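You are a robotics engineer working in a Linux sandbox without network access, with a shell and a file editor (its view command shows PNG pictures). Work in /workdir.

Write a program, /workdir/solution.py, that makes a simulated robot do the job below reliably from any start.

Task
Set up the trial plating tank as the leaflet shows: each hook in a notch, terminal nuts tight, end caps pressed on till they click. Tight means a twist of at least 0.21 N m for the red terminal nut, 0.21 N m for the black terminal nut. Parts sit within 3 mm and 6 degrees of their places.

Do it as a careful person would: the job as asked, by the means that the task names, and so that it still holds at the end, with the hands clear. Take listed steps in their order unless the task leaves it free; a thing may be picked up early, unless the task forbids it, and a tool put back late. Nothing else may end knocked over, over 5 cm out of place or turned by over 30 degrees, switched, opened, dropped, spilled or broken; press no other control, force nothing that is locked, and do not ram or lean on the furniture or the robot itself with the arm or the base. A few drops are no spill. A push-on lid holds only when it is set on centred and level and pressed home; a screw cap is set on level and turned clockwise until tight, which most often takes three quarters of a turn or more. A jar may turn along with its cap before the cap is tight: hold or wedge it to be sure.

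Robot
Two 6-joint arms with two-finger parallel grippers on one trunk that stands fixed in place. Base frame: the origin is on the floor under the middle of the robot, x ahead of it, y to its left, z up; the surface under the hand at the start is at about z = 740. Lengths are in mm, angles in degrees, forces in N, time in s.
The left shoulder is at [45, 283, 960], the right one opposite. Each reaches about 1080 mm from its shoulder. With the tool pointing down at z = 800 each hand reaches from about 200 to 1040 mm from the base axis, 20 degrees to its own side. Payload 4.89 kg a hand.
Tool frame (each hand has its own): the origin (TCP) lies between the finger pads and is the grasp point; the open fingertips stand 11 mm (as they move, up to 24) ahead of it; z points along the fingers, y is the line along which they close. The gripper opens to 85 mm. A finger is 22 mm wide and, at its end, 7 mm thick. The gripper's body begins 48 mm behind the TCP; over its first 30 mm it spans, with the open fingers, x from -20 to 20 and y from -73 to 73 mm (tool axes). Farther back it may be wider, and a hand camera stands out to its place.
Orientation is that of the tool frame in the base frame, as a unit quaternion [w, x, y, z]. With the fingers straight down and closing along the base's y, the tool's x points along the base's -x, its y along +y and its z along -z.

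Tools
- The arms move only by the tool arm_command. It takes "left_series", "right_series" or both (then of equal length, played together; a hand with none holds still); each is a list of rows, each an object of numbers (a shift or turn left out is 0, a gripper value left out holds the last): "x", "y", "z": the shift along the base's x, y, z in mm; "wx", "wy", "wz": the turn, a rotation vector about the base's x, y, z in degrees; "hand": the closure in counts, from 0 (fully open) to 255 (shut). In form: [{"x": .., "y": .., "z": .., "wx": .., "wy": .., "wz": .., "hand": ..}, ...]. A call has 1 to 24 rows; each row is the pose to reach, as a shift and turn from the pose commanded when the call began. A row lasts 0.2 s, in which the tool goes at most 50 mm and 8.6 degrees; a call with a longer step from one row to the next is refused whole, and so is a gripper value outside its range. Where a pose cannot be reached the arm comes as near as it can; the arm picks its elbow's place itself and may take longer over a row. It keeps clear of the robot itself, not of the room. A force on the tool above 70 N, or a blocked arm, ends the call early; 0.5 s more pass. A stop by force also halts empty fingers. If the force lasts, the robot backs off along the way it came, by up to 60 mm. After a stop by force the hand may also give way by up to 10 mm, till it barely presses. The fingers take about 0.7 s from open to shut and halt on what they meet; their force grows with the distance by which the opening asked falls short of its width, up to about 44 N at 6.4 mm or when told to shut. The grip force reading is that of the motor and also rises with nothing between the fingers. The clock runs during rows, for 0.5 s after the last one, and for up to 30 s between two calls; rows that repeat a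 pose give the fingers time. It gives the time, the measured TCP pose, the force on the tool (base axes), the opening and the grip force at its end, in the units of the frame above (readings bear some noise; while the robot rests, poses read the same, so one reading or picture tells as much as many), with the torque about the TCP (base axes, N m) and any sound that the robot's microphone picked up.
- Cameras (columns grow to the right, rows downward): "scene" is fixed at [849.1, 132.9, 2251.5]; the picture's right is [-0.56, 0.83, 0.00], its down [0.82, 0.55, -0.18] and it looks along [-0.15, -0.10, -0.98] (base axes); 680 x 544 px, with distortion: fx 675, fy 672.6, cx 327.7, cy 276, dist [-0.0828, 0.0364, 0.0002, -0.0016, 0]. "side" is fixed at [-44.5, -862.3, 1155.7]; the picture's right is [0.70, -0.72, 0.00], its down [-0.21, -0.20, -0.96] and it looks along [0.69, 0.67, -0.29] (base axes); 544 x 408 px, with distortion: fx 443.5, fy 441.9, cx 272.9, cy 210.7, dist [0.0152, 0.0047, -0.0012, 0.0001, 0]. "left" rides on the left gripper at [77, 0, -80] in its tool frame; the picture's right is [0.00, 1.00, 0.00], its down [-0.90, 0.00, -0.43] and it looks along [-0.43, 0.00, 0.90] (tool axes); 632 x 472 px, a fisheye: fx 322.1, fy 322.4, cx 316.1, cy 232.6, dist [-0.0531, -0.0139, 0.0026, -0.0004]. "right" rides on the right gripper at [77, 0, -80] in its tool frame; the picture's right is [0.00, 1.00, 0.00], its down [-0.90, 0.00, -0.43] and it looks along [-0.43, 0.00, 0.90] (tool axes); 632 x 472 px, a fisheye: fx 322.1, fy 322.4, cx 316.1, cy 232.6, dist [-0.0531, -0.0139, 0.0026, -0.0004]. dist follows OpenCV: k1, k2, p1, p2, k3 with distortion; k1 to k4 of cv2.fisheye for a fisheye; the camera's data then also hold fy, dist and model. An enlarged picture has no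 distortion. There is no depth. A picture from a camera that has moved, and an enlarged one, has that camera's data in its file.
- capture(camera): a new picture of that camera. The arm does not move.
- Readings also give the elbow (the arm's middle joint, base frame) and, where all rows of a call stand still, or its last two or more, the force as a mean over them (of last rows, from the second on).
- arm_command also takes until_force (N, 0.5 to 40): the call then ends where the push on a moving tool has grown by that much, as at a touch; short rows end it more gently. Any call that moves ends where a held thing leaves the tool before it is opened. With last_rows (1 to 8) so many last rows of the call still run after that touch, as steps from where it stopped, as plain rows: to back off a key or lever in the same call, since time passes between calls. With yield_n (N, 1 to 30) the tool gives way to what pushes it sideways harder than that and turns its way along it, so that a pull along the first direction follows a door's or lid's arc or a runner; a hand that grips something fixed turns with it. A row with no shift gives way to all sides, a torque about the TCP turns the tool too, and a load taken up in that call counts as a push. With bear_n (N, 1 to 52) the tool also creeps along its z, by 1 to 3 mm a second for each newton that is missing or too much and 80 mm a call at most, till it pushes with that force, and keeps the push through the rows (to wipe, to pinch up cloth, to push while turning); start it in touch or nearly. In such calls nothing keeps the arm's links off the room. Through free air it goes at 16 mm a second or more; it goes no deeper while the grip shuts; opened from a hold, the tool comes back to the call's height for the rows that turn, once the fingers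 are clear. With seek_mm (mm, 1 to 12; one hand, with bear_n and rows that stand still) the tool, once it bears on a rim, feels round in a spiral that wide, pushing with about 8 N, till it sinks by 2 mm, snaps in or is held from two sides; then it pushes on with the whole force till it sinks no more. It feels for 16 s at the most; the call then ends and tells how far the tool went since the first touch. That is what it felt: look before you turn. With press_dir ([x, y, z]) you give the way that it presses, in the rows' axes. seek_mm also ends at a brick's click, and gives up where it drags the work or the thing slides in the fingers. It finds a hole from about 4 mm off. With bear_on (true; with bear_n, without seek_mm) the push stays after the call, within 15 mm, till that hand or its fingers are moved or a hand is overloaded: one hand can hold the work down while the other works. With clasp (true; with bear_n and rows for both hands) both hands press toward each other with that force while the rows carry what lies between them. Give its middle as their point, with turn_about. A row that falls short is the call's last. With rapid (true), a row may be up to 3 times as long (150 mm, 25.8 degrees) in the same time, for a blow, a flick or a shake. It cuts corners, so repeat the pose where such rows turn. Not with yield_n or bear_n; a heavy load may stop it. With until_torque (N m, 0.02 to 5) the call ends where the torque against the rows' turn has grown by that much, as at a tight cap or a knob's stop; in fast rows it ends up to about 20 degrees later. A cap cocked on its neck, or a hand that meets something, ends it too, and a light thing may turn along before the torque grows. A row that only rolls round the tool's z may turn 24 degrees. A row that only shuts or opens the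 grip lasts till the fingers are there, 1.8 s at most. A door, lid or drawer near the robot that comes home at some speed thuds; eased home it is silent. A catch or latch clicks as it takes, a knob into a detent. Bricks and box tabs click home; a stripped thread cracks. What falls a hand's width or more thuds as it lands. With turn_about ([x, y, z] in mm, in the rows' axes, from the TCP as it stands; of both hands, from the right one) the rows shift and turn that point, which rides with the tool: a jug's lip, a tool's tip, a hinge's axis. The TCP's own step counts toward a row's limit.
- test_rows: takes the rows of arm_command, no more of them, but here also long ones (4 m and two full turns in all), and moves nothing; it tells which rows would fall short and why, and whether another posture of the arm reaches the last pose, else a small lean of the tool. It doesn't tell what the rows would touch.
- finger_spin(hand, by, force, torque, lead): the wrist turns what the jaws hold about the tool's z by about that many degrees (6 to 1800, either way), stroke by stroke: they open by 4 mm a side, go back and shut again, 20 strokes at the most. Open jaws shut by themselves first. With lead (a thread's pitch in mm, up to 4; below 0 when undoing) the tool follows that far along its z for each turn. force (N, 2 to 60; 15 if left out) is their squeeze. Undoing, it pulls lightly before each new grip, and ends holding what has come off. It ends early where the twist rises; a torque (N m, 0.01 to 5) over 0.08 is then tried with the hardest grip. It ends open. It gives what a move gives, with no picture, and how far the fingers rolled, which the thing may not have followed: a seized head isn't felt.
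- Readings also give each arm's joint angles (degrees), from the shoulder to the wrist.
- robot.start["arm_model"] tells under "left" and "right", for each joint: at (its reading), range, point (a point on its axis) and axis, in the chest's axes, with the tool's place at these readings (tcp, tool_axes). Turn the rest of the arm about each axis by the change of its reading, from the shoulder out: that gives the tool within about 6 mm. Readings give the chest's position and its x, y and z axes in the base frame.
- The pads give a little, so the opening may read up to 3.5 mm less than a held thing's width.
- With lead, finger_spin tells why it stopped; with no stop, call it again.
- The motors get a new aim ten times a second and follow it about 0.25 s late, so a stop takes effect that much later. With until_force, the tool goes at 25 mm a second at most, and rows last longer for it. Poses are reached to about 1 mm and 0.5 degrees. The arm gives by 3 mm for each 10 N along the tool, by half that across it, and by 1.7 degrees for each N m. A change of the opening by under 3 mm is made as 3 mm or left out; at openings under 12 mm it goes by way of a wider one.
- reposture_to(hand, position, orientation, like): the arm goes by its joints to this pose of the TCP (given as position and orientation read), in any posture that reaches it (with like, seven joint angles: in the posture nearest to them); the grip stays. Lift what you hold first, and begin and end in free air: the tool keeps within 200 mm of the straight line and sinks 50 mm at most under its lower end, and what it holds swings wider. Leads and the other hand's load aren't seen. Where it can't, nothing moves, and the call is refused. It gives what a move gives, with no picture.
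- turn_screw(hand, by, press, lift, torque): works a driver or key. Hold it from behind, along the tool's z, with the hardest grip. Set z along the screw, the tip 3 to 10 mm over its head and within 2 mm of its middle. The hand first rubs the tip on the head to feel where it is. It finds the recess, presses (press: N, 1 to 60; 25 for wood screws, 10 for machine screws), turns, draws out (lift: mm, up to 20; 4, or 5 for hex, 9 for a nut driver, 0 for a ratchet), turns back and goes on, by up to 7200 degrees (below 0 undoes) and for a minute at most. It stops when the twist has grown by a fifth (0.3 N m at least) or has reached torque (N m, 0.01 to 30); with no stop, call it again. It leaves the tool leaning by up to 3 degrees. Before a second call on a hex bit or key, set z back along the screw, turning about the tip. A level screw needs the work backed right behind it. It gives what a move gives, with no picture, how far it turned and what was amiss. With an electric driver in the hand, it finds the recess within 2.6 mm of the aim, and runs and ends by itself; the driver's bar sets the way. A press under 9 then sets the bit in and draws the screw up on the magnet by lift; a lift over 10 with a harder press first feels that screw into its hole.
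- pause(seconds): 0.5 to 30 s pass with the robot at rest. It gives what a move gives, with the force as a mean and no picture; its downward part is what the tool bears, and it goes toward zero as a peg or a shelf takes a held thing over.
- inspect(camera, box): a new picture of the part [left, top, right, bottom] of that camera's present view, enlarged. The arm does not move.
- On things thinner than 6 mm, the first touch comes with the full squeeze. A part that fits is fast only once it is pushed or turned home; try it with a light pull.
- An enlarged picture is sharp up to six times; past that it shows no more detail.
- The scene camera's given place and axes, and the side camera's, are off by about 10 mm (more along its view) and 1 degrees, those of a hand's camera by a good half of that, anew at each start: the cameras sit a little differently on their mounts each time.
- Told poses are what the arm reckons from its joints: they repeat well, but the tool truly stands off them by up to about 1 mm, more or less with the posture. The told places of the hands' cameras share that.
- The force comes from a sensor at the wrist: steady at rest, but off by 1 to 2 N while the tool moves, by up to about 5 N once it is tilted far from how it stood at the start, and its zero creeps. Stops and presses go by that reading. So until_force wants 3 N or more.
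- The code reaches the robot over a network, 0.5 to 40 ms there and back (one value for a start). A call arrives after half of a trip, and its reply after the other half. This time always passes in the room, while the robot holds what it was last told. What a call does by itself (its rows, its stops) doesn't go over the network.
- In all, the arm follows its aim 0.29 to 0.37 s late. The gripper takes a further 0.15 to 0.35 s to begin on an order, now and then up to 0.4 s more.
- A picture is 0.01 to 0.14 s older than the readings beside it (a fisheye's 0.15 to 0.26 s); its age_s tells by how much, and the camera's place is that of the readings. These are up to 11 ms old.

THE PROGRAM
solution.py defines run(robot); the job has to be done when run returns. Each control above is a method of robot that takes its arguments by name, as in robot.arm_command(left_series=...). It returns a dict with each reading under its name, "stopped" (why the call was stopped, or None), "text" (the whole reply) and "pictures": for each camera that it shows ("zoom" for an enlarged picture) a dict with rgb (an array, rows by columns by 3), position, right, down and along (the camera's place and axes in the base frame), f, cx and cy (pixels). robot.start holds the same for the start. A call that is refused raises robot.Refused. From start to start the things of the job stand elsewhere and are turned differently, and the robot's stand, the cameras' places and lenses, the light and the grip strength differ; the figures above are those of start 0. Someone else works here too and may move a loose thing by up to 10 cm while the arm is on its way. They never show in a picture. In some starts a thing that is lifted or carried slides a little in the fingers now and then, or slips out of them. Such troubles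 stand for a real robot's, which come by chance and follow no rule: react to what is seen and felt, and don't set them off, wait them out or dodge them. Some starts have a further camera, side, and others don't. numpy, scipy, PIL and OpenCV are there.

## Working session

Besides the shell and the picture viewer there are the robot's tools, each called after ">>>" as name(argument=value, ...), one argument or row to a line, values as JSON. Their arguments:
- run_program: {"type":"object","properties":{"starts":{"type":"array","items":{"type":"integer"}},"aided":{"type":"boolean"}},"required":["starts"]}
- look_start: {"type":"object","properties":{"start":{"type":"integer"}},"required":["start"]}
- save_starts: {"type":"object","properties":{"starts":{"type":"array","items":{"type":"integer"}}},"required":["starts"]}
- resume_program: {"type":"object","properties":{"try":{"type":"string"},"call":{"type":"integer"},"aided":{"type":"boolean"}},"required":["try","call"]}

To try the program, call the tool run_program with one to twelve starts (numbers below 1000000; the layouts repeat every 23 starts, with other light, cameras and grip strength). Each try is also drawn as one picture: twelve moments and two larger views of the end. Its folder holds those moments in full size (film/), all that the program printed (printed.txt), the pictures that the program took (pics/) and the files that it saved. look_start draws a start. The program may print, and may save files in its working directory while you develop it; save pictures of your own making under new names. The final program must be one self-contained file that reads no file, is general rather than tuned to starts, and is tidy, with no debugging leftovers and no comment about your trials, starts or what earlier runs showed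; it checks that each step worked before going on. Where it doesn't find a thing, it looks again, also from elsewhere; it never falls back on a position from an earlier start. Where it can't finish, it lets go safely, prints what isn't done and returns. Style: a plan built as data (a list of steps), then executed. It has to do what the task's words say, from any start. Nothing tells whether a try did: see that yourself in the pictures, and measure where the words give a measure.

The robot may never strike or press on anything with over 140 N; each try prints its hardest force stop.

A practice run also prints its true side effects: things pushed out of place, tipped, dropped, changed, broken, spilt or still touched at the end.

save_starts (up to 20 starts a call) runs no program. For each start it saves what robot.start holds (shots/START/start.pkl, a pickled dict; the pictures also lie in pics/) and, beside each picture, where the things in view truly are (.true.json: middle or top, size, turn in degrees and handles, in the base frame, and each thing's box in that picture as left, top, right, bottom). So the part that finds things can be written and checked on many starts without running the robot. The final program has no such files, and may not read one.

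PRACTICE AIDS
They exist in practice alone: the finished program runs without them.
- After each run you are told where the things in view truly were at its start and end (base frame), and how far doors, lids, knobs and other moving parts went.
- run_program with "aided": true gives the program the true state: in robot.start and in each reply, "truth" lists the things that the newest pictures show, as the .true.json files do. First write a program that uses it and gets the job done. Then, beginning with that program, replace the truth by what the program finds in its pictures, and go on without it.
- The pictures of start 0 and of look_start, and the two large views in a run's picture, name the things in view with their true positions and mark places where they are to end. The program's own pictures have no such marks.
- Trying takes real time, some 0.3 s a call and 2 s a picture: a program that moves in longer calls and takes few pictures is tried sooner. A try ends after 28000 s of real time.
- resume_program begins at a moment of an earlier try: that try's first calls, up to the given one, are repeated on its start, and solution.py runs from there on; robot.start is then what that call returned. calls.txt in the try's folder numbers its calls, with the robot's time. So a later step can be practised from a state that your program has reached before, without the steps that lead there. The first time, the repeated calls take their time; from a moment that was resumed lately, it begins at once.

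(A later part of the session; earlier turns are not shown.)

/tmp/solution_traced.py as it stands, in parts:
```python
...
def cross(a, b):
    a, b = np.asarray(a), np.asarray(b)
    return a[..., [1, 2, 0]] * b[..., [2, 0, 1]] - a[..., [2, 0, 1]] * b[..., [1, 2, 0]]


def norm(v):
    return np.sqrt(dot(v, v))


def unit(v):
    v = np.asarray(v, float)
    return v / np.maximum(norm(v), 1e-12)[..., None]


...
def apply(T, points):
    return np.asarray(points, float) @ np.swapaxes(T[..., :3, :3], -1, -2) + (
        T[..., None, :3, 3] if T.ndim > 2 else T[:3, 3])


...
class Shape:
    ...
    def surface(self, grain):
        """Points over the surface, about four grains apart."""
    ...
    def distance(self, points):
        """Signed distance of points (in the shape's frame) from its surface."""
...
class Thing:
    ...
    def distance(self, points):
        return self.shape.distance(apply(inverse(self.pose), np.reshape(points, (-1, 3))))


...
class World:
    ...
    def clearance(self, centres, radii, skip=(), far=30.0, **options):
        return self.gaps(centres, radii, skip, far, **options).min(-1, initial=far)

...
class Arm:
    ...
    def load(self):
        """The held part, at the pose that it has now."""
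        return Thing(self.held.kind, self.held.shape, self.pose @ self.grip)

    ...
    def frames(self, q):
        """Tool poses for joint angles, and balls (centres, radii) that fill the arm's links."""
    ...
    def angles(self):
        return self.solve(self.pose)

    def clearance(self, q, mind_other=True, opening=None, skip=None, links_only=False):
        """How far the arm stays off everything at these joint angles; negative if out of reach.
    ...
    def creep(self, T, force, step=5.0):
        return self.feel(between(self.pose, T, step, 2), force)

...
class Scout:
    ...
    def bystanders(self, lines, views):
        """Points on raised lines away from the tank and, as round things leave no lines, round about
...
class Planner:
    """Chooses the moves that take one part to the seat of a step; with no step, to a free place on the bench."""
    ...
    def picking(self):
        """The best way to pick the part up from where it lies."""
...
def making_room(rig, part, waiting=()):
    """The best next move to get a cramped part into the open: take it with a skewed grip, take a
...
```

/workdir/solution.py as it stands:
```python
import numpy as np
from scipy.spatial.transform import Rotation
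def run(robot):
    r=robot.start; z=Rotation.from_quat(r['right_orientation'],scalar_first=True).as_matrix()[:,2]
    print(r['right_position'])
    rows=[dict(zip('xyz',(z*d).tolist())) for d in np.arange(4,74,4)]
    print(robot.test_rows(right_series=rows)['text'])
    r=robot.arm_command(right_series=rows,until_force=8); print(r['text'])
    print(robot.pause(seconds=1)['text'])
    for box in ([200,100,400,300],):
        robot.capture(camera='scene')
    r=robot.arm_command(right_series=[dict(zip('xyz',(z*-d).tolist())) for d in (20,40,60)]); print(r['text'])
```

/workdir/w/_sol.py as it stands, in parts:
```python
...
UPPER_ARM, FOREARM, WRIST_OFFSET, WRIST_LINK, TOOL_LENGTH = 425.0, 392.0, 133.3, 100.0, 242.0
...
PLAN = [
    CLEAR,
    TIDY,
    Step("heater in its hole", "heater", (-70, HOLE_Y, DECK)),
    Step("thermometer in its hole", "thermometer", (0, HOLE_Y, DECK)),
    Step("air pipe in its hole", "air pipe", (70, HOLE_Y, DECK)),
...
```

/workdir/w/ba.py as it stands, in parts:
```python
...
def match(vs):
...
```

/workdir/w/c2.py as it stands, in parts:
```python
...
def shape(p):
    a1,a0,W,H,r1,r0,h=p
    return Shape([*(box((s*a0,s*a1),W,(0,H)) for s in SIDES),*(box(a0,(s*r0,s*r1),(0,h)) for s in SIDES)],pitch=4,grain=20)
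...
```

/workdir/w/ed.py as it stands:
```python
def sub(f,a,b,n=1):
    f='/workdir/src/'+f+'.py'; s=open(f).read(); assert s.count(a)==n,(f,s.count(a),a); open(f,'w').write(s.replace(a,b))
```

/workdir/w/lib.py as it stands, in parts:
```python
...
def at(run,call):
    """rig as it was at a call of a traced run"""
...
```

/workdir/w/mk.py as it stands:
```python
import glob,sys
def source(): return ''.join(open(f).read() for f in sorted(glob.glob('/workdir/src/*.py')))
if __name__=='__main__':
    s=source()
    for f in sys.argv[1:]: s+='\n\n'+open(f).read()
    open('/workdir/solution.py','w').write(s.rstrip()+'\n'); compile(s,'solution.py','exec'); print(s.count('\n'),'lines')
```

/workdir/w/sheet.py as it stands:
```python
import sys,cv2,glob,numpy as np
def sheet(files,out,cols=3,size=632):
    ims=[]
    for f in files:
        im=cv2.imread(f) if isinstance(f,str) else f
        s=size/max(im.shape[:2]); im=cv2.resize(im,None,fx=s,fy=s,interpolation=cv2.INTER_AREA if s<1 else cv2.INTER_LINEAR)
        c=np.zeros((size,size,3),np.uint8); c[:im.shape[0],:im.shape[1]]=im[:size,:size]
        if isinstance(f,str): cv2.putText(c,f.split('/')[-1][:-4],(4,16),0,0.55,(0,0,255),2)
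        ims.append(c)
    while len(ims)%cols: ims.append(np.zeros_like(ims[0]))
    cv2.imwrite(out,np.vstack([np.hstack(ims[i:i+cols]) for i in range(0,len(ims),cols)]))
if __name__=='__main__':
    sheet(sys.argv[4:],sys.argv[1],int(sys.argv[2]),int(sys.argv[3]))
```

```bash
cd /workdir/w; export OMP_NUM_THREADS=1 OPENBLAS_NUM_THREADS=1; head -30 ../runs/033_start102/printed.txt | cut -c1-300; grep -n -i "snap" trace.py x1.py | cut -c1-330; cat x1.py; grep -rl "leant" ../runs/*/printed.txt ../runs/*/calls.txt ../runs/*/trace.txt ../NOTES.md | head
cat > q38.py <<'E'
import glob,pickle,numpy as np,collections
K=collections.Counter()
for d in sorted(glob.glob('/workdir/runs/032*')):
    f=open(d+'/snaps.pkl','rb')
    while True:
        try: s=pickle.load(f)
        except EOFError: break
        K.update(s['readings'].keys())
print(K)
E
python3 q38.py
```

```text
[850.6, -88.6, 836.1]
every row is in reach
time_s: 1519.2
left_position: [400.0, 560.6, 1130.3]
left_orientation: [0.0, 0.001, 1.0, -0.001]
left_ft_force: [0.7, -0.4, -1.3]
left_wrist_torque: [0.05, 0.1, 0.01]
left_opening: 23.7
left_grasp_force: 0.0
left_joint angles: [-43.8, -20.4, 0.0, 108.4, 87.9, 90.0, -43.8]
left_elbow: [-42.1, 312.1, 1358.1]
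right_position: [878.9, -109.1, 777.7]
right_orientation: [0.085, 0.912, -0.318, 0.244]
right_ft_force: [-1.1, 0.4, 0.3]
right_wrist_torque: [-0.04, -0.15, 0.03]
right_opening: 40.3
right_grasp_force: 0.1
right_joint angles: [18.6, 62.5, 0.0, 58.1, 138.0, 114.8, -126.8]
right_elbow: [414.9, -293.0, 1155.8]
right joints allow a turn about the tool's z of: [300.0, -40.0]
the right forearm leant on something, up to 19 N
chest position: [-0.7, 0.0, 960.0]
chest axes: [[1.0, 0.0, 0.0007], [0.0, 1.0, -0.0001], [-0.0007, 0.0001, 1.0]]
time_s: 1520.7
left_position: [400.1, 560.7, 1130.2]
left_orientation: [0.0, 0.001, 1.0, -0.001]
left_ft_force: [1.0, -0.4, -1.1]
left_mean force: [0.71, -0.3, -1.25]
left_wrist_torque: [0.06, 0.15, 0.01]
left_opening: 23.7
trace.py:108:_SNAP=open('snaps.pkl','wb'); _SIG=[None]
trace.py:116:    _pickle.dump(s,_SNAP); _SNAP.flush(); return r

_survey=Scout.survey
def _cached(self):
    import os
    rig=self.rig; f='/workdir/cache2/%s.pkl'%_key(rig.robot.start); _RIG[:]=[rig]
    if os.path.exists(f):
        S=_pickle.load(open(f,'rb'))
        for a,c,k in zip(rig.arms,S['cal'],S['cast']): a.mount,a.zeros=c; a.cast[:]=k
        rig.world.things=[Thing(k,SHAPES[k],T,sc) for k,T,sc,_ in S['things']]; rig.world.top=S['top']; rig.world.clutter=cKDTree(S['clutter']); rig.world.bystanders=cKDTree(S['by'])
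    else:
        _survey(self); dump(rig,f[:-4])
    dump(rig,'survey'); trace('missing',str(self.missing()),[a.cast for a in rig.arms])
Scout.survey=_cached
_run=run
def run(robot):
    try: _run(robot)
    except Exception: trace(_tb.format_exc()); print(_tb.format_exc()[-400:])
    dump(_RIG[0]); print(int(_time.time()-_T0),int(_time.process_time()),_CALLS[0],len(_LOG['views'])); trace('END')
../runs/033_start102/printed.txt
Counter({'stopped': 13422, 'time_s': 13422, 'left_position': 13422, 'left_orientation': 13422, 'left_ft_force': 13422, 'left_wrist_torque': 13422, 'left_opening': 13422, 'left_grasp_force': 13422, 'left_joint angles': 13422, 'left_elbow': 13422, 'right_position': 13422, 'right_orientation': 13422, 'right_ft_force': 13422, 'right_wrist_torque': 13422, 'right_opening': 13422, 'right_grasp_force': 13422, 'right_joint angles': 13422, 'right_elbow': 13422, 'chest position': 13422, 'chest axes': 13422, "right joints allow a turn about the tool's z of": 5937, 'left_mean force': 4979, 'right_mean force': 4979, "left joints allow a turn about the tool's z of": 3807, 'hardest press of base, trunk or arm so far': 1190, 'fingers rolled': 144, 'strokes': 144, 'heard': 47, 'stopped in row 19 (left hand)': 35, 'stopped in row 23 (right hand)': 21, 'stopped in row 11 (right hand)': 21, 'stopped in row 14 (right hand)': 18, 'stopped in row 10 (right hand)': 14, 'stopped in row 18 (left hand)': 14, 'stopped in row 21 (right hand)': 14, 'stopped in row 21 (left hand)': 11, 'stopped in row 19 (right hand)': 10, 'stopped in row 15 (right hand)': 9, 'stopped in row 23 (left hand)': 9, 'stopped in row 3 (left hand)': 8, 'stopped in row 22 (right hand)': 8, 'stopped in row 4 (left hand)': 8, 'stopped in row 13 (right hand)': 7, 'stopped in row 24 (right hand)': 6, 'stopped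 in row 5 (right hand)': 6, 'stopped in row 9 (left hand)': 5, 'stopped in row 9 (right hand)': 5, 'stopped in row 6 (right hand)': 5, 'stopped in row 12 (right hand)': 4, 'stopped in row 7 (right hand)': 4, 'stopped in row 24 (left hand)': 3, 'stopped in row 3 (right hand)': 3, 'stopped in row 14 (left hand)': 3, 'stopped in row 11 (left hand)': 3, 'stopped in row 10 (left hand)': 3, 'stopped in row 4 (right hand)': 2, 'stopped in row 22 (left hand)': 2, 'stopped in row 16 (right hand)': 2, 'the right forearm leant on something, up to 31 N': 2, 'the right forearm leant on something, up to 46 N': 2, 'the right forearm leant on something, up to 41 N': 2, 'stopped in row 12 (left hand)': 2, 'stopped in row 16 (left hand)': 2, 'stopped in row 2 (right hand)': 2, 'stopped in row 20 (left hand)': 2, 'stopped in row 8 (right hand)': 2, 'stopped in row 13 (left hand)': 1, 'the right forearm leant on something, up to 21 N': 1, 'the right forearm leant on something, up to 28 N': 1, 'the right forearm leant on something, up to 24 N': 1, 'the right forearm leant on something, up to 34 N': 1, 'the right forearm leant on something, up to 55 N': 1, 'the right forearm leant on something, up to 53 N': 1, 'stopped in row 7 (left hand)': 1, 'right hand out of reach, approached as far as the arm can': 1, 'left hand out of reach, approached as far as the arm can': 1, 'stopped in row 18 (right hand)': 1, 'stopped in row 17 (right hand)': 1})
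```

```bash
cd /workdir/w; export OMP_NUM_THREADS=1 OPENBLAS_NUM_THREADS=1
cat > q38.py <<'E'
import glob,pickle,numpy as np,collections,sys,re
for d in sorted(glob.glob('/workdir/runs/'+sys.argv[1])):
    try: f=open(d+'/snaps.pkl','rb')
    except FileNotFoundError: continue
    hard=None; out=[]
    while True:
        try: s=pickle.load(f)
        except EOFError: break
        for k,v in s['readings'].items():
            if k.startswith('hardest'):
                if v!=hard: out.append(f"c{s['call']} HARD {v}")
                hard=v
            elif not re.match(r'(stopped|time_s|left_|right_|chest|\w+ joints allow|fingers rolled|strokes|heard)',k): out.append(f"c{s['call']} {k.replace('leant on something, up to','').replace('the ','')} {v or ''}")
    if out: print(d.split('/')[-1],' | '.join(out)[:900])
E
python3 q38.py '0[23]*'
```

```text
021_start1 c384 left hand out of reach, approached as far as arm can row 14 (row 14: the arm would meet the other arm; short by 6.0 mm and 1.0 degrees) | c387 left hand out of reach, approached as far as arm can row 1 (row 1: the arm would meet the other arm; short by 7.0 mm and 1.0 degrees) | c388 left hand out of reach, approached as far as arm can row 1 (row 1: the arm would meet the other arm; short by 7.0 mm and 7.0 degrees) | c389 left hand out of reach, approached as far as arm can row 1 (row 1: the arm would meet the other arm; short by 2.0 mm and 7.0 degrees) | c390 left hand out of reach, approached as far as arm can row 1 (row 1: the arm would meet the other arm; short by 2.0 mm and 7.0 degrees) | c391 left hand out of reach, approached as far as arm can row 1 (row 1: the arm would meet the other arm; short by 7.0 mm and 7.0 degrees) | c392 left hand out of reach, approached as far as ar
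021_start2 c381 right hand out of reach, approached as far as arm can row 15 (row 15: the arm would meet the other arm; short by 18.0 mm and 3.0 degrees) | c383 right hand out of reach, approached as far as arm can row 1 (row 1: the arm would meet the other arm; short by 18.0 mm and 3.0 degrees) | c385 right hand out of reach, approached as far as arm can row 1 (row 1: the arm would meet the other arm; short by 18.0 mm and 3.0 degrees) | c387 right hand out of reach, approached as far as arm can row 1 (row 1: the arm would meet the other arm; short by 18.0 mm and 3.0 degrees) | c389 right hand out of reach, approached as far as arm can row 1 (row 1: the arm would meet the other arm; short by 18.0 mm and 3.0 degrees) | c391 right hand out of reach, approached as far as arm can row 1 (row 1: the arm would meet the other arm; short by 18.0 mm and 3.0 degrees) | c393 right hand out of reach, approached
021_start3 c448 right hand out of reach, approached as far as arm can row 3 (row 3: the arm would meet the other arm; short by 4.0 mm and 2.0 degrees) | c449 right hand out of reach, approached as far as arm can row 1 (row 1: the arm would meet the other arm; short by 11.0 mm and 6.0 degrees) | c976 right hand out of reach, approached as far as arm can row 17 (row 17: the arm would meet the other arm; short by 14.0 mm and 1.0 degrees) | c993 right hand out of reach, approached as far as arm can row 4 (row 4: the arm would meet the other arm; short by 35.0 mm and 4.0 degrees) | c994 right hand out of reach, approached as far as arm can row 23 (row 23: the arm would meet the other arm; short by 30.0 mm and 2.0 degrees) | c1030 right hand out of reach, approached as far as arm can row 13 (row 13: the arm would meet the other arm; short by 15.0 mm and 3.0 degrees) | c1031 right hand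 out of reach, appro
021_start8 c350 right hand out of reach, approached as far as arm can row 10 (row 10: the arm would meet the other arm; short by 1.0 mm and 6.0 degrees) | c401 right hand out of reach, approached as far as arm can row 6 (row 6: the arm would meet the other arm; short by 21.0 mm and 8.0 degrees) | c405 right hand out of reach, approached as far as arm can row 10 (row 10: the arm would meet the other arm; short by 3.0 mm and 4.0 degrees)
022_start33 c629 right forearm  35 N  | c629 HARD 35 N | c630 right forearm  61 N  | c630 HARD 61 N | c631 right forearm  61 N  | c648 right forearm  23 N  | c649 right forearm  36 N  | c650 right forearm  33 N  | c667 right forearm  28 N  | c668 right forearm  49 N  | c669 right forearm  47 N  | c686 right forearm  19 N  | c687 right forearm  33 N  | c688 right forearm  35 N  | c706 right forearm  12 N  | c707 right forearm  12 N 
022_start34 c152 left hand out of reach, approached as far as arm can row 10 (row 10: the arm would meet the robot's body; short by 40.0 mm and 5.0 degrees)
022_start35 c798 right hand out of reach, approached as far as arm can row 11 (row 11: the arm would meet the robot's body; short by 3.0 mm and 1.0 degrees)
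027_start62 c1486 right hand out of reach, approached as far as arm can row 8 (row 8: the arm would meet the other arm; short by 8.0 mm and 3.0 degrees) | c1487 right hand out of reach, approached as far as arm can row 1 (row 1: the arm would meet the other arm; short by 3.0 mm and 7.0 degrees)
028_start59 c2341 right forearm  27 N  | c2342 right forearm  26 N  | c2343 right forearm  20 N 
029_start78 c544 stops so far 1, the hardest at 70 N | c545 stops so far 1, the hardest at 70 N | c546 stops so far 1, the hardest at 70 N | c547 stops so far 1, the hardest at 70 N | c548 stops so far 1, the hardest at 70 N | c550 stops so far 1, the hardest at 70 N | c551 stops so far 1, the hardest at 70 N | c553 stops so far 1, the hardest at 70 N | c554 stops so far 1, the hardest at 70 N | c556 stops so far 1, the hardest at 70 N | c557 stops so far 1, the hardest at 70 N | c559 stops so far 1, the hardest at 70 N | c560 stops so far 1, the hardest at 70 N | c562 stops so far 1, the hardest at 70 N | c563 stops so far 1, the hardest at 70 N | c565 stops so far 1, the hardest at 70 N | c566 stops so far 1, the hardest at 70 N | c568 stops so far 1, the hardest at 70 N | c569 stops so far 1, the hardest at 70 N | c571 stops so far 1, the hardest at 70 N | c572 stops so far 1, the hardest at 70 N
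029_start80 c876 right forearm  46 N  | c876 HARD 46 N | c877 right forearm  46 N  | c878 right forearm  40 N 
029_start84 c1039 right hand out of reach, approached as far as arm can row 13 (row 13: joint 3 at its end (1 is at the shoulder); short by 6.0 mm and 0.0 degrees)
031_start112 c944 stops so far 1, the hardest at 70 N | c945 stops so far 1, the hardest at 70 N | c946 stops so far 1, the hardest at 70 N | c947 stops so far 1, the hardest at 70 N | c948 stops so far 1, the hardest at 70 N | c949 stops so far 1, the hardest at 70 N | c951 stops so far 1, the hardest at 70 N | c952 stops so far 1, the hardest at 70 N | c954 stops so far 1, the hardest at 70 N | c955 stops so far 1, the hardest at 70 N | c957 stops so far 1, the hardest at 70 N | c958 stops so far 1, the hardest at 70 N | c960 stops so far 1, the hardest at 70 N | c961 stops so far 1, the hardest at 70 N | c963 stops so far 1, the hardest at 70 N | c964 stops so far 1, the hardest at 70 N | c966 stops so far 1, the hardest at 70 N | c967 stops so far 1, the hardest at 70 N | c968 stops so far 1, the hardest at 70 N | c969 stops so far 1, the hardest at 70 N | c971 stops so far 1, the hardest at 70 N
032_start102 c686 right forearm  21 N  | c687 right forearm  31 N  | c687 HARD 31 N | c688 right forearm  31 N  | c705 right forearm  28 N  | c706 right forearm  46 N  | c706 HARD 46 N | c707 right forearm  46 N  | c724 right forearm  24 N  | c725 right forearm  41 N  | c726 right forearm  41 N  | c743 right forearm  34 N  | c744 right forearm  55 N  | c744 HARD 55 N | c745 right forearm  53 N 
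032_start104 c1180 right hand out of reach, approached as far as arm can row 22 (row 22: the arm would meet the robot's body; short by 4.0 mm and 0.0 degrees)
032_start107 c252 left hand out of reach, approached as far as arm can row 3 (row 3: the arm would meet the other arm; short by 8.0 mm and 1.0 degrees)
```

```bash
cd /workdir/w; export OMP_NUM_THREADS=1 OPENBLAS_NUM_THREADS=1
cat > q37.py <<'E'
from lib import *
for run,calls in (('022_start33',(629,648,667,686,706)),('028_start59',(2340,2341,2342,2343)),('029_start80',(875,876,877,878)),('032_start102',(686,705,724,743))):
  for call in calls:
    try: rig=at(run,call)
    except Exception as e: print(run,call,repr(e)); continue
    arm=rig.arms[0]; w=rig.world
    q=arm.angles; T,c,r=arm.frames(q)
    elbow,kn=c[0],c[7]; f=unit(kn-elbow); inward=unit(c[10]-kn); up=np.cross(f,inward); up*=np.sign(up[2]); B=np.array([f,inward,up])
    print(run,call,q.round(),T[:3,3].round(),'knuckle',kn.round(),'bench gap',round(kn[2]-w.top))
    axis=kn+np.linspace(-392,20,60)[:,None]*f
    for t in w.things:
        g=t.distance(axis)
        if g.min()<75:
            sk=t.shape.surface(1.0) if t.kind!='shelf' else t.shape.skin; sk=apply(t.pose,sk); k=g.argmin(); p=sk[norm(sk-axis[k]).argmin()]; print('   ',t.kind,round(float(g.min()),1),B@(p-kn),p)
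    print('    clutter',w.clutter.query(axis)[0].min().round(), 'by',w.bystanders.query(axis)[0].min().round())
E
python3 q37.py
```

```text
022_start33 629 [  18.   60.   64.  146.  111. -136.] [ 877. -109.  784.] knuckle [ 721. -208.  955.] bench gap 215
    tank 66.3 [ 74.06  -0.4  -38.32] [ 759.79 -196.36  882.02]
    anode bar 65.9 [ 57.69  -0.34 -54.05] [ 738.49 -203.11  878.01]
    red nut 51.1 [ 59.03   1.04 -33.08] [ 750.21 -197.92  894.72]
    clutter 216.0 by inf
022_start33 648 [  17.   60.   64.  146.  110. -139.] [ 876. -110.  782.] knuckle [ 721. -213.  955.] bench gap 215
    tank 66.7 [ 75.41   4.77 -36.95] [ 759.79 -196.36  882.02]
    anode bar 65.6 [ 55.5    1.97 -55.18] [ 735.15 -206.99  878.  ]
    red nut 51.4 [ 61.05  -0.85 -31.32] [ 753.09 -204.34  894.71]
    clutter 215.0 by inf
022_start33 667 [  18.   60.   63.  145.  111. -137.] [ 877. -110.  783.] knuckle [ 723. -208.  956.] bench gap 216
    tank 66.7 [ 72.93  -0.41 -40.58] [ 759.79 -196.36  882.02]
    anode bar 67.0 [ 56.47  -0.35 -56.21] [ 738.49 -203.11  878.01]
    red nut 51.8 [ 57.93   1.02 -35.25] [ 750.21 -197.92  894.72]
    clutter 217.0 by inf
022_start33 686 [  18.   61.   62.  142.  112. -134.] [ 877. -109.  780.] knuckle [ 728. -204.  957.] bench gap 217
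    tank 66.5 [ 67.64  -2.77 -46.31] [ 759.79 -196.36  882.02]
    anode bar 68.9 [ 51.34   0.62 -61.37] [ 737.97 -199.85  878.01]
    red nut 52.3 [ 52.75  -1.31 -40.71] [ 750.21 -197.92  894.72]
    clutter 219.0 by inf
022_start33 706 [  18.   62.   59.  139.  113. -130.] [ 879. -109.  779.] knuckle [ 734. -197.  958.] bench gap 218
    tank 66.9 [ 60.65  -7.32 -52.7 ] [ 759.79 -196.36  882.02]
    anode bar 71.4 [ 44.94   2.73 -66.85] [ 736.92 -193.33  878.02]
    red nut 53.4 [ 48.35   0.63 -45.28] [ 750.93 -190.91  894.73]
    clutter 223.0 by inf
028_start59 2340 [31. 64. 53. 72. 45. 36.] [491. 191. 775.] knuckle [689. -45. 967.] bench gap 227
    black nut 63.3 [ 50.63  -3.87 -55.27] [708.36 -38.59 894.28]
    cap 71.1 [ 32.14  11.34 -69.15] [681.01 -37.17 890.31]
    clutter 403.0 by inf
028_start59 2341 [31. 65. 53. 73. 45. 36.] [493. 192. 764.] knuckle [690. -46. 956.] bench gap 216
    tank 66.4 [ 59.54  -8.49 -52.71] [718.08 -39.11 881.61]
    cathode bar 74.7 [ 60.17  -3.85 -62.92] [712.1  -37.26 872.29]
    black nut 52.5 [ 46.46  -3.09 -45.28] [708.36 -38.59 894.28]
    cap 61.2 [ 28.16  12.1  -59.43] [681.01 -37.17 890.31]
    clutter 397.0 by inf
028_start59 2342 [31. 65. 52. 73. 45. 35.] [493. 191. 764.] knuckle [690. -46. 956.] bench gap 216
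    tank 66.5 [ 58.85  -8.72 -53.27] [718.08 -39.11 881.61]
    cathode bar 74.8 [ 59.46  -4.07 -63.47] [712.1  -37.26 872.29]
    black nut 52.6 [ 45.79  -3.31 -45.8 ] [708.36 -38.59 894.28]
    cap 61.5 [ 27.46  11.89 -59.91] [681.01 -37.17 890.31]
    clutter 397.0 by inf
028_start59 2343 [27. 68. 41. 62. 48. 32.] [547. 165. 795.] knuckle [738. -69. 990.] bench gap 250
    clutter 391.0 by inf
029_start80 875 [  31.   47.   89.  111.   41. -117.] [416. 166. 783.] knuckle [ 559. -116.  970.] bench gap 231
    black nut 61.5 [ 62.15  -3.51 -44.76] [ 570.95 -112.61  894.18]
    cap 71.1 [ 74.6   26.41 -37.47] [567.26 -79.81 890.38]
    clutter 280.0 by inf
029_start80 876 [  31.   48.   89.  114.   41. -117.] [419. 168. 774.] knuckle [ 558. -116.  960.] bench gap 221
    tank 65.2 [ 58.4   -3.15 -52.79] [ 561.08 -117.86  881.48]
    cathode bar 70.7 [ 77.16 -15.4  -38.73] [ 587.17 -116.29  877.45]
    black nut 51.5 [ 56.8   -3.81 -35.95] [ 570.95 -112.61  894.18]
    cap 62.2 [ 66.09  27.62 -31.62] [562.71 -80.82 890.38]
    clutter 273.0 by inf
029_start80 877 [  31.   48.   89.  114.   41. -116.] [419. 168. 774.] knuckle [ 558. -116.  960.] bench gap 221
    tank 65.2 [ 58.97  -3.09 -52.32] [ 561.08 -117.86  881.48]
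    cathode bar 70.9 [ 77.72 -15.33 -38.24] [ 587.17 -116.29  877.45]
    black nut 51.5 [ 57.36  -3.74 -35.48] [ 570.95 -112.61  894.18]
    cap 62.4 [ 66.64  27.68 -31.15] [562.71 -80.82 890.38]
    clutter 273.0 by inf
029_start80 878 [  27.   45.   86.  103.   43. -122.] [459. 131. 810.] knuckle [ 590. -150. 1004.] bench gap 265
    clutter 282.0 by inf
032_start102 686 [  19.   62.   59.  139.  115. -127.] [ 877. -109.  779.] knuckle [ 733. -190.  957.] bench gap 217
    tank 66.5 [ 61.9  -11.61 -50.59] [ 762.48 -192.49  881.35]
    anode bar 70.8 [ 42.4   -4.53 -66.98] [ 736.38 -193.92  877.36]
    red nut 52.4 [ 50.75  -2.71 -42.46] [ 754.53 -185.8   894.06]
    clutter 427.0 by 535.0
032_start102 705 [  18.   60.   63.  145.  111. -143.] [ 876. -110.  781.] knuckle [ 723. -208.  955.] bench gap 215
    tank 66.0 [ 72.16  -0.25 -40.45] [ 759.24 -196.96  881.34]
    anode bar 66.5 [ 55.72  -0.19 -56.1 ] [ 737.94 -203.7   877.34]
    red nut 51.1 [ 57.16   1.19 -35.13] [ 749.67 -198.51  894.05]
    clutter 411.0 by 552.0
032_start102 724 [  17.   60.   64.  146.  110. -140.] [ 878. -111.  782.] knuckle [ 723. -213.  955.] bench gap 216
    tank 66.9 [ 73.51   4.72 -40.04] [ 759.24 -196.96  881.34]
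    anode bar 67.0 [ 56.71   1.36 -55.99] [ 738.46 -206.95  877.34]
    red nut 51.9 [ 59.19  -0.9  -34.32] [ 752.54 -204.94  894.04]
    clutter 406.0 by 557.0
032_start102 743 [  17.   60.   65.  148.  110. -141.] [ 876. -112.  782.] knuckle [ 718. -215.  953.] bench gap 213
    tank 66.4 [ 77.1    5.08 -33.61] [ 759.24 -196.96  881.34]
    anode bar 64.1 [ 57.38   2.27 -52.03] [ 734.59 -207.57  877.34]
    red nut 50.9 [ 62.68  -0.55 -28.12] [ 752.54 -204.94  894.04]
    clutter 405.0 by 558.0
```

```bash
cd /workdir/w; export OMP_NUM_THREADS=1 OPENBLAS_NUM_THREADS=1
cat > e1.py <<'E'
from ed import sub
sub('40_arm','''        balls = [(elbow + (knuckle - elbow) * s, 72 - 16 * s) for s in np.linspace(0, 1, 8)]
''','''        balls = [(elbow + (knuckle - elbow) * s / FOREARM, 72 - s / 26) for s in (0, 70, 135, 195, 255, 310, 360, 408)]
''')
sub('40_arm','''    @property
    def holds(self):
''','''    @property
    def leans(self):
        """Has one of the arm's links touched something in the last call?"""
        return any("leant" in key and self.name in key for key in self.rig.readings)

    @property
    def holds(self):
''')
sub('80_work','''        if (arm.creep(tool, 4, 1) if 1 < left < 8 else left) < 2.5:
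''','''        if (arm.creep(tool, 4, 1) if 1 < left < 8 and not arm.leans else left) < 2.5:
''')
E
python3 e1.py; python3 lib.py; python3 lint.py
cat > q39.py <<'E'
import sys
exec('from %s import *'%sys.argv[1])
for run,calls in (('022_start33',(629,706)),('028_start59',(2341,)),('029_start80',(876,)),('032_start102',(686,705,743))):
  for call in calls:
    rig=at(run,call); arm=rig.arms[0]; print(run,call,arm.clearance(arm.angles[None],links_only=True))
rig=at('032_start102',676); w=rig.world; p=[t for t in w.loose if t.kind=='red nut'][0]; 
m=Planner(rig,p,PLAN[10]).picking(); print(m.action,m.cost)
m=making_room(rig,p); print(m.action,m.cost,m.skewed)
E
python3 q39.py lib; python3 q39.py libold | head -7
```

```text
unused []
run unused {'box'}
022_start33 629 [-2.07]
022_start33 706 [-0.73]
028_start59 2341 [-1.65]
029_start80 876 [-1.97]
032_start102 686 [-1.64]
032_start102 705 [-2.23]
032_start102 743 [-2.09]
pick 8.794364859177152
pick 8.794364859177152 False
022_start33 629 [11.6]
022_start33 706 [9.74]
028_start59 2341 [8.72]
029_start80 876 [10.]
032_start102 686 [8.8]
032_start102 705 [11.04]
032_start102 743 [12.3]
```

```bash
cd /workdir; python3 w/mk.py w/trace.py w/x1.py
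```

```text
3281 lines
```

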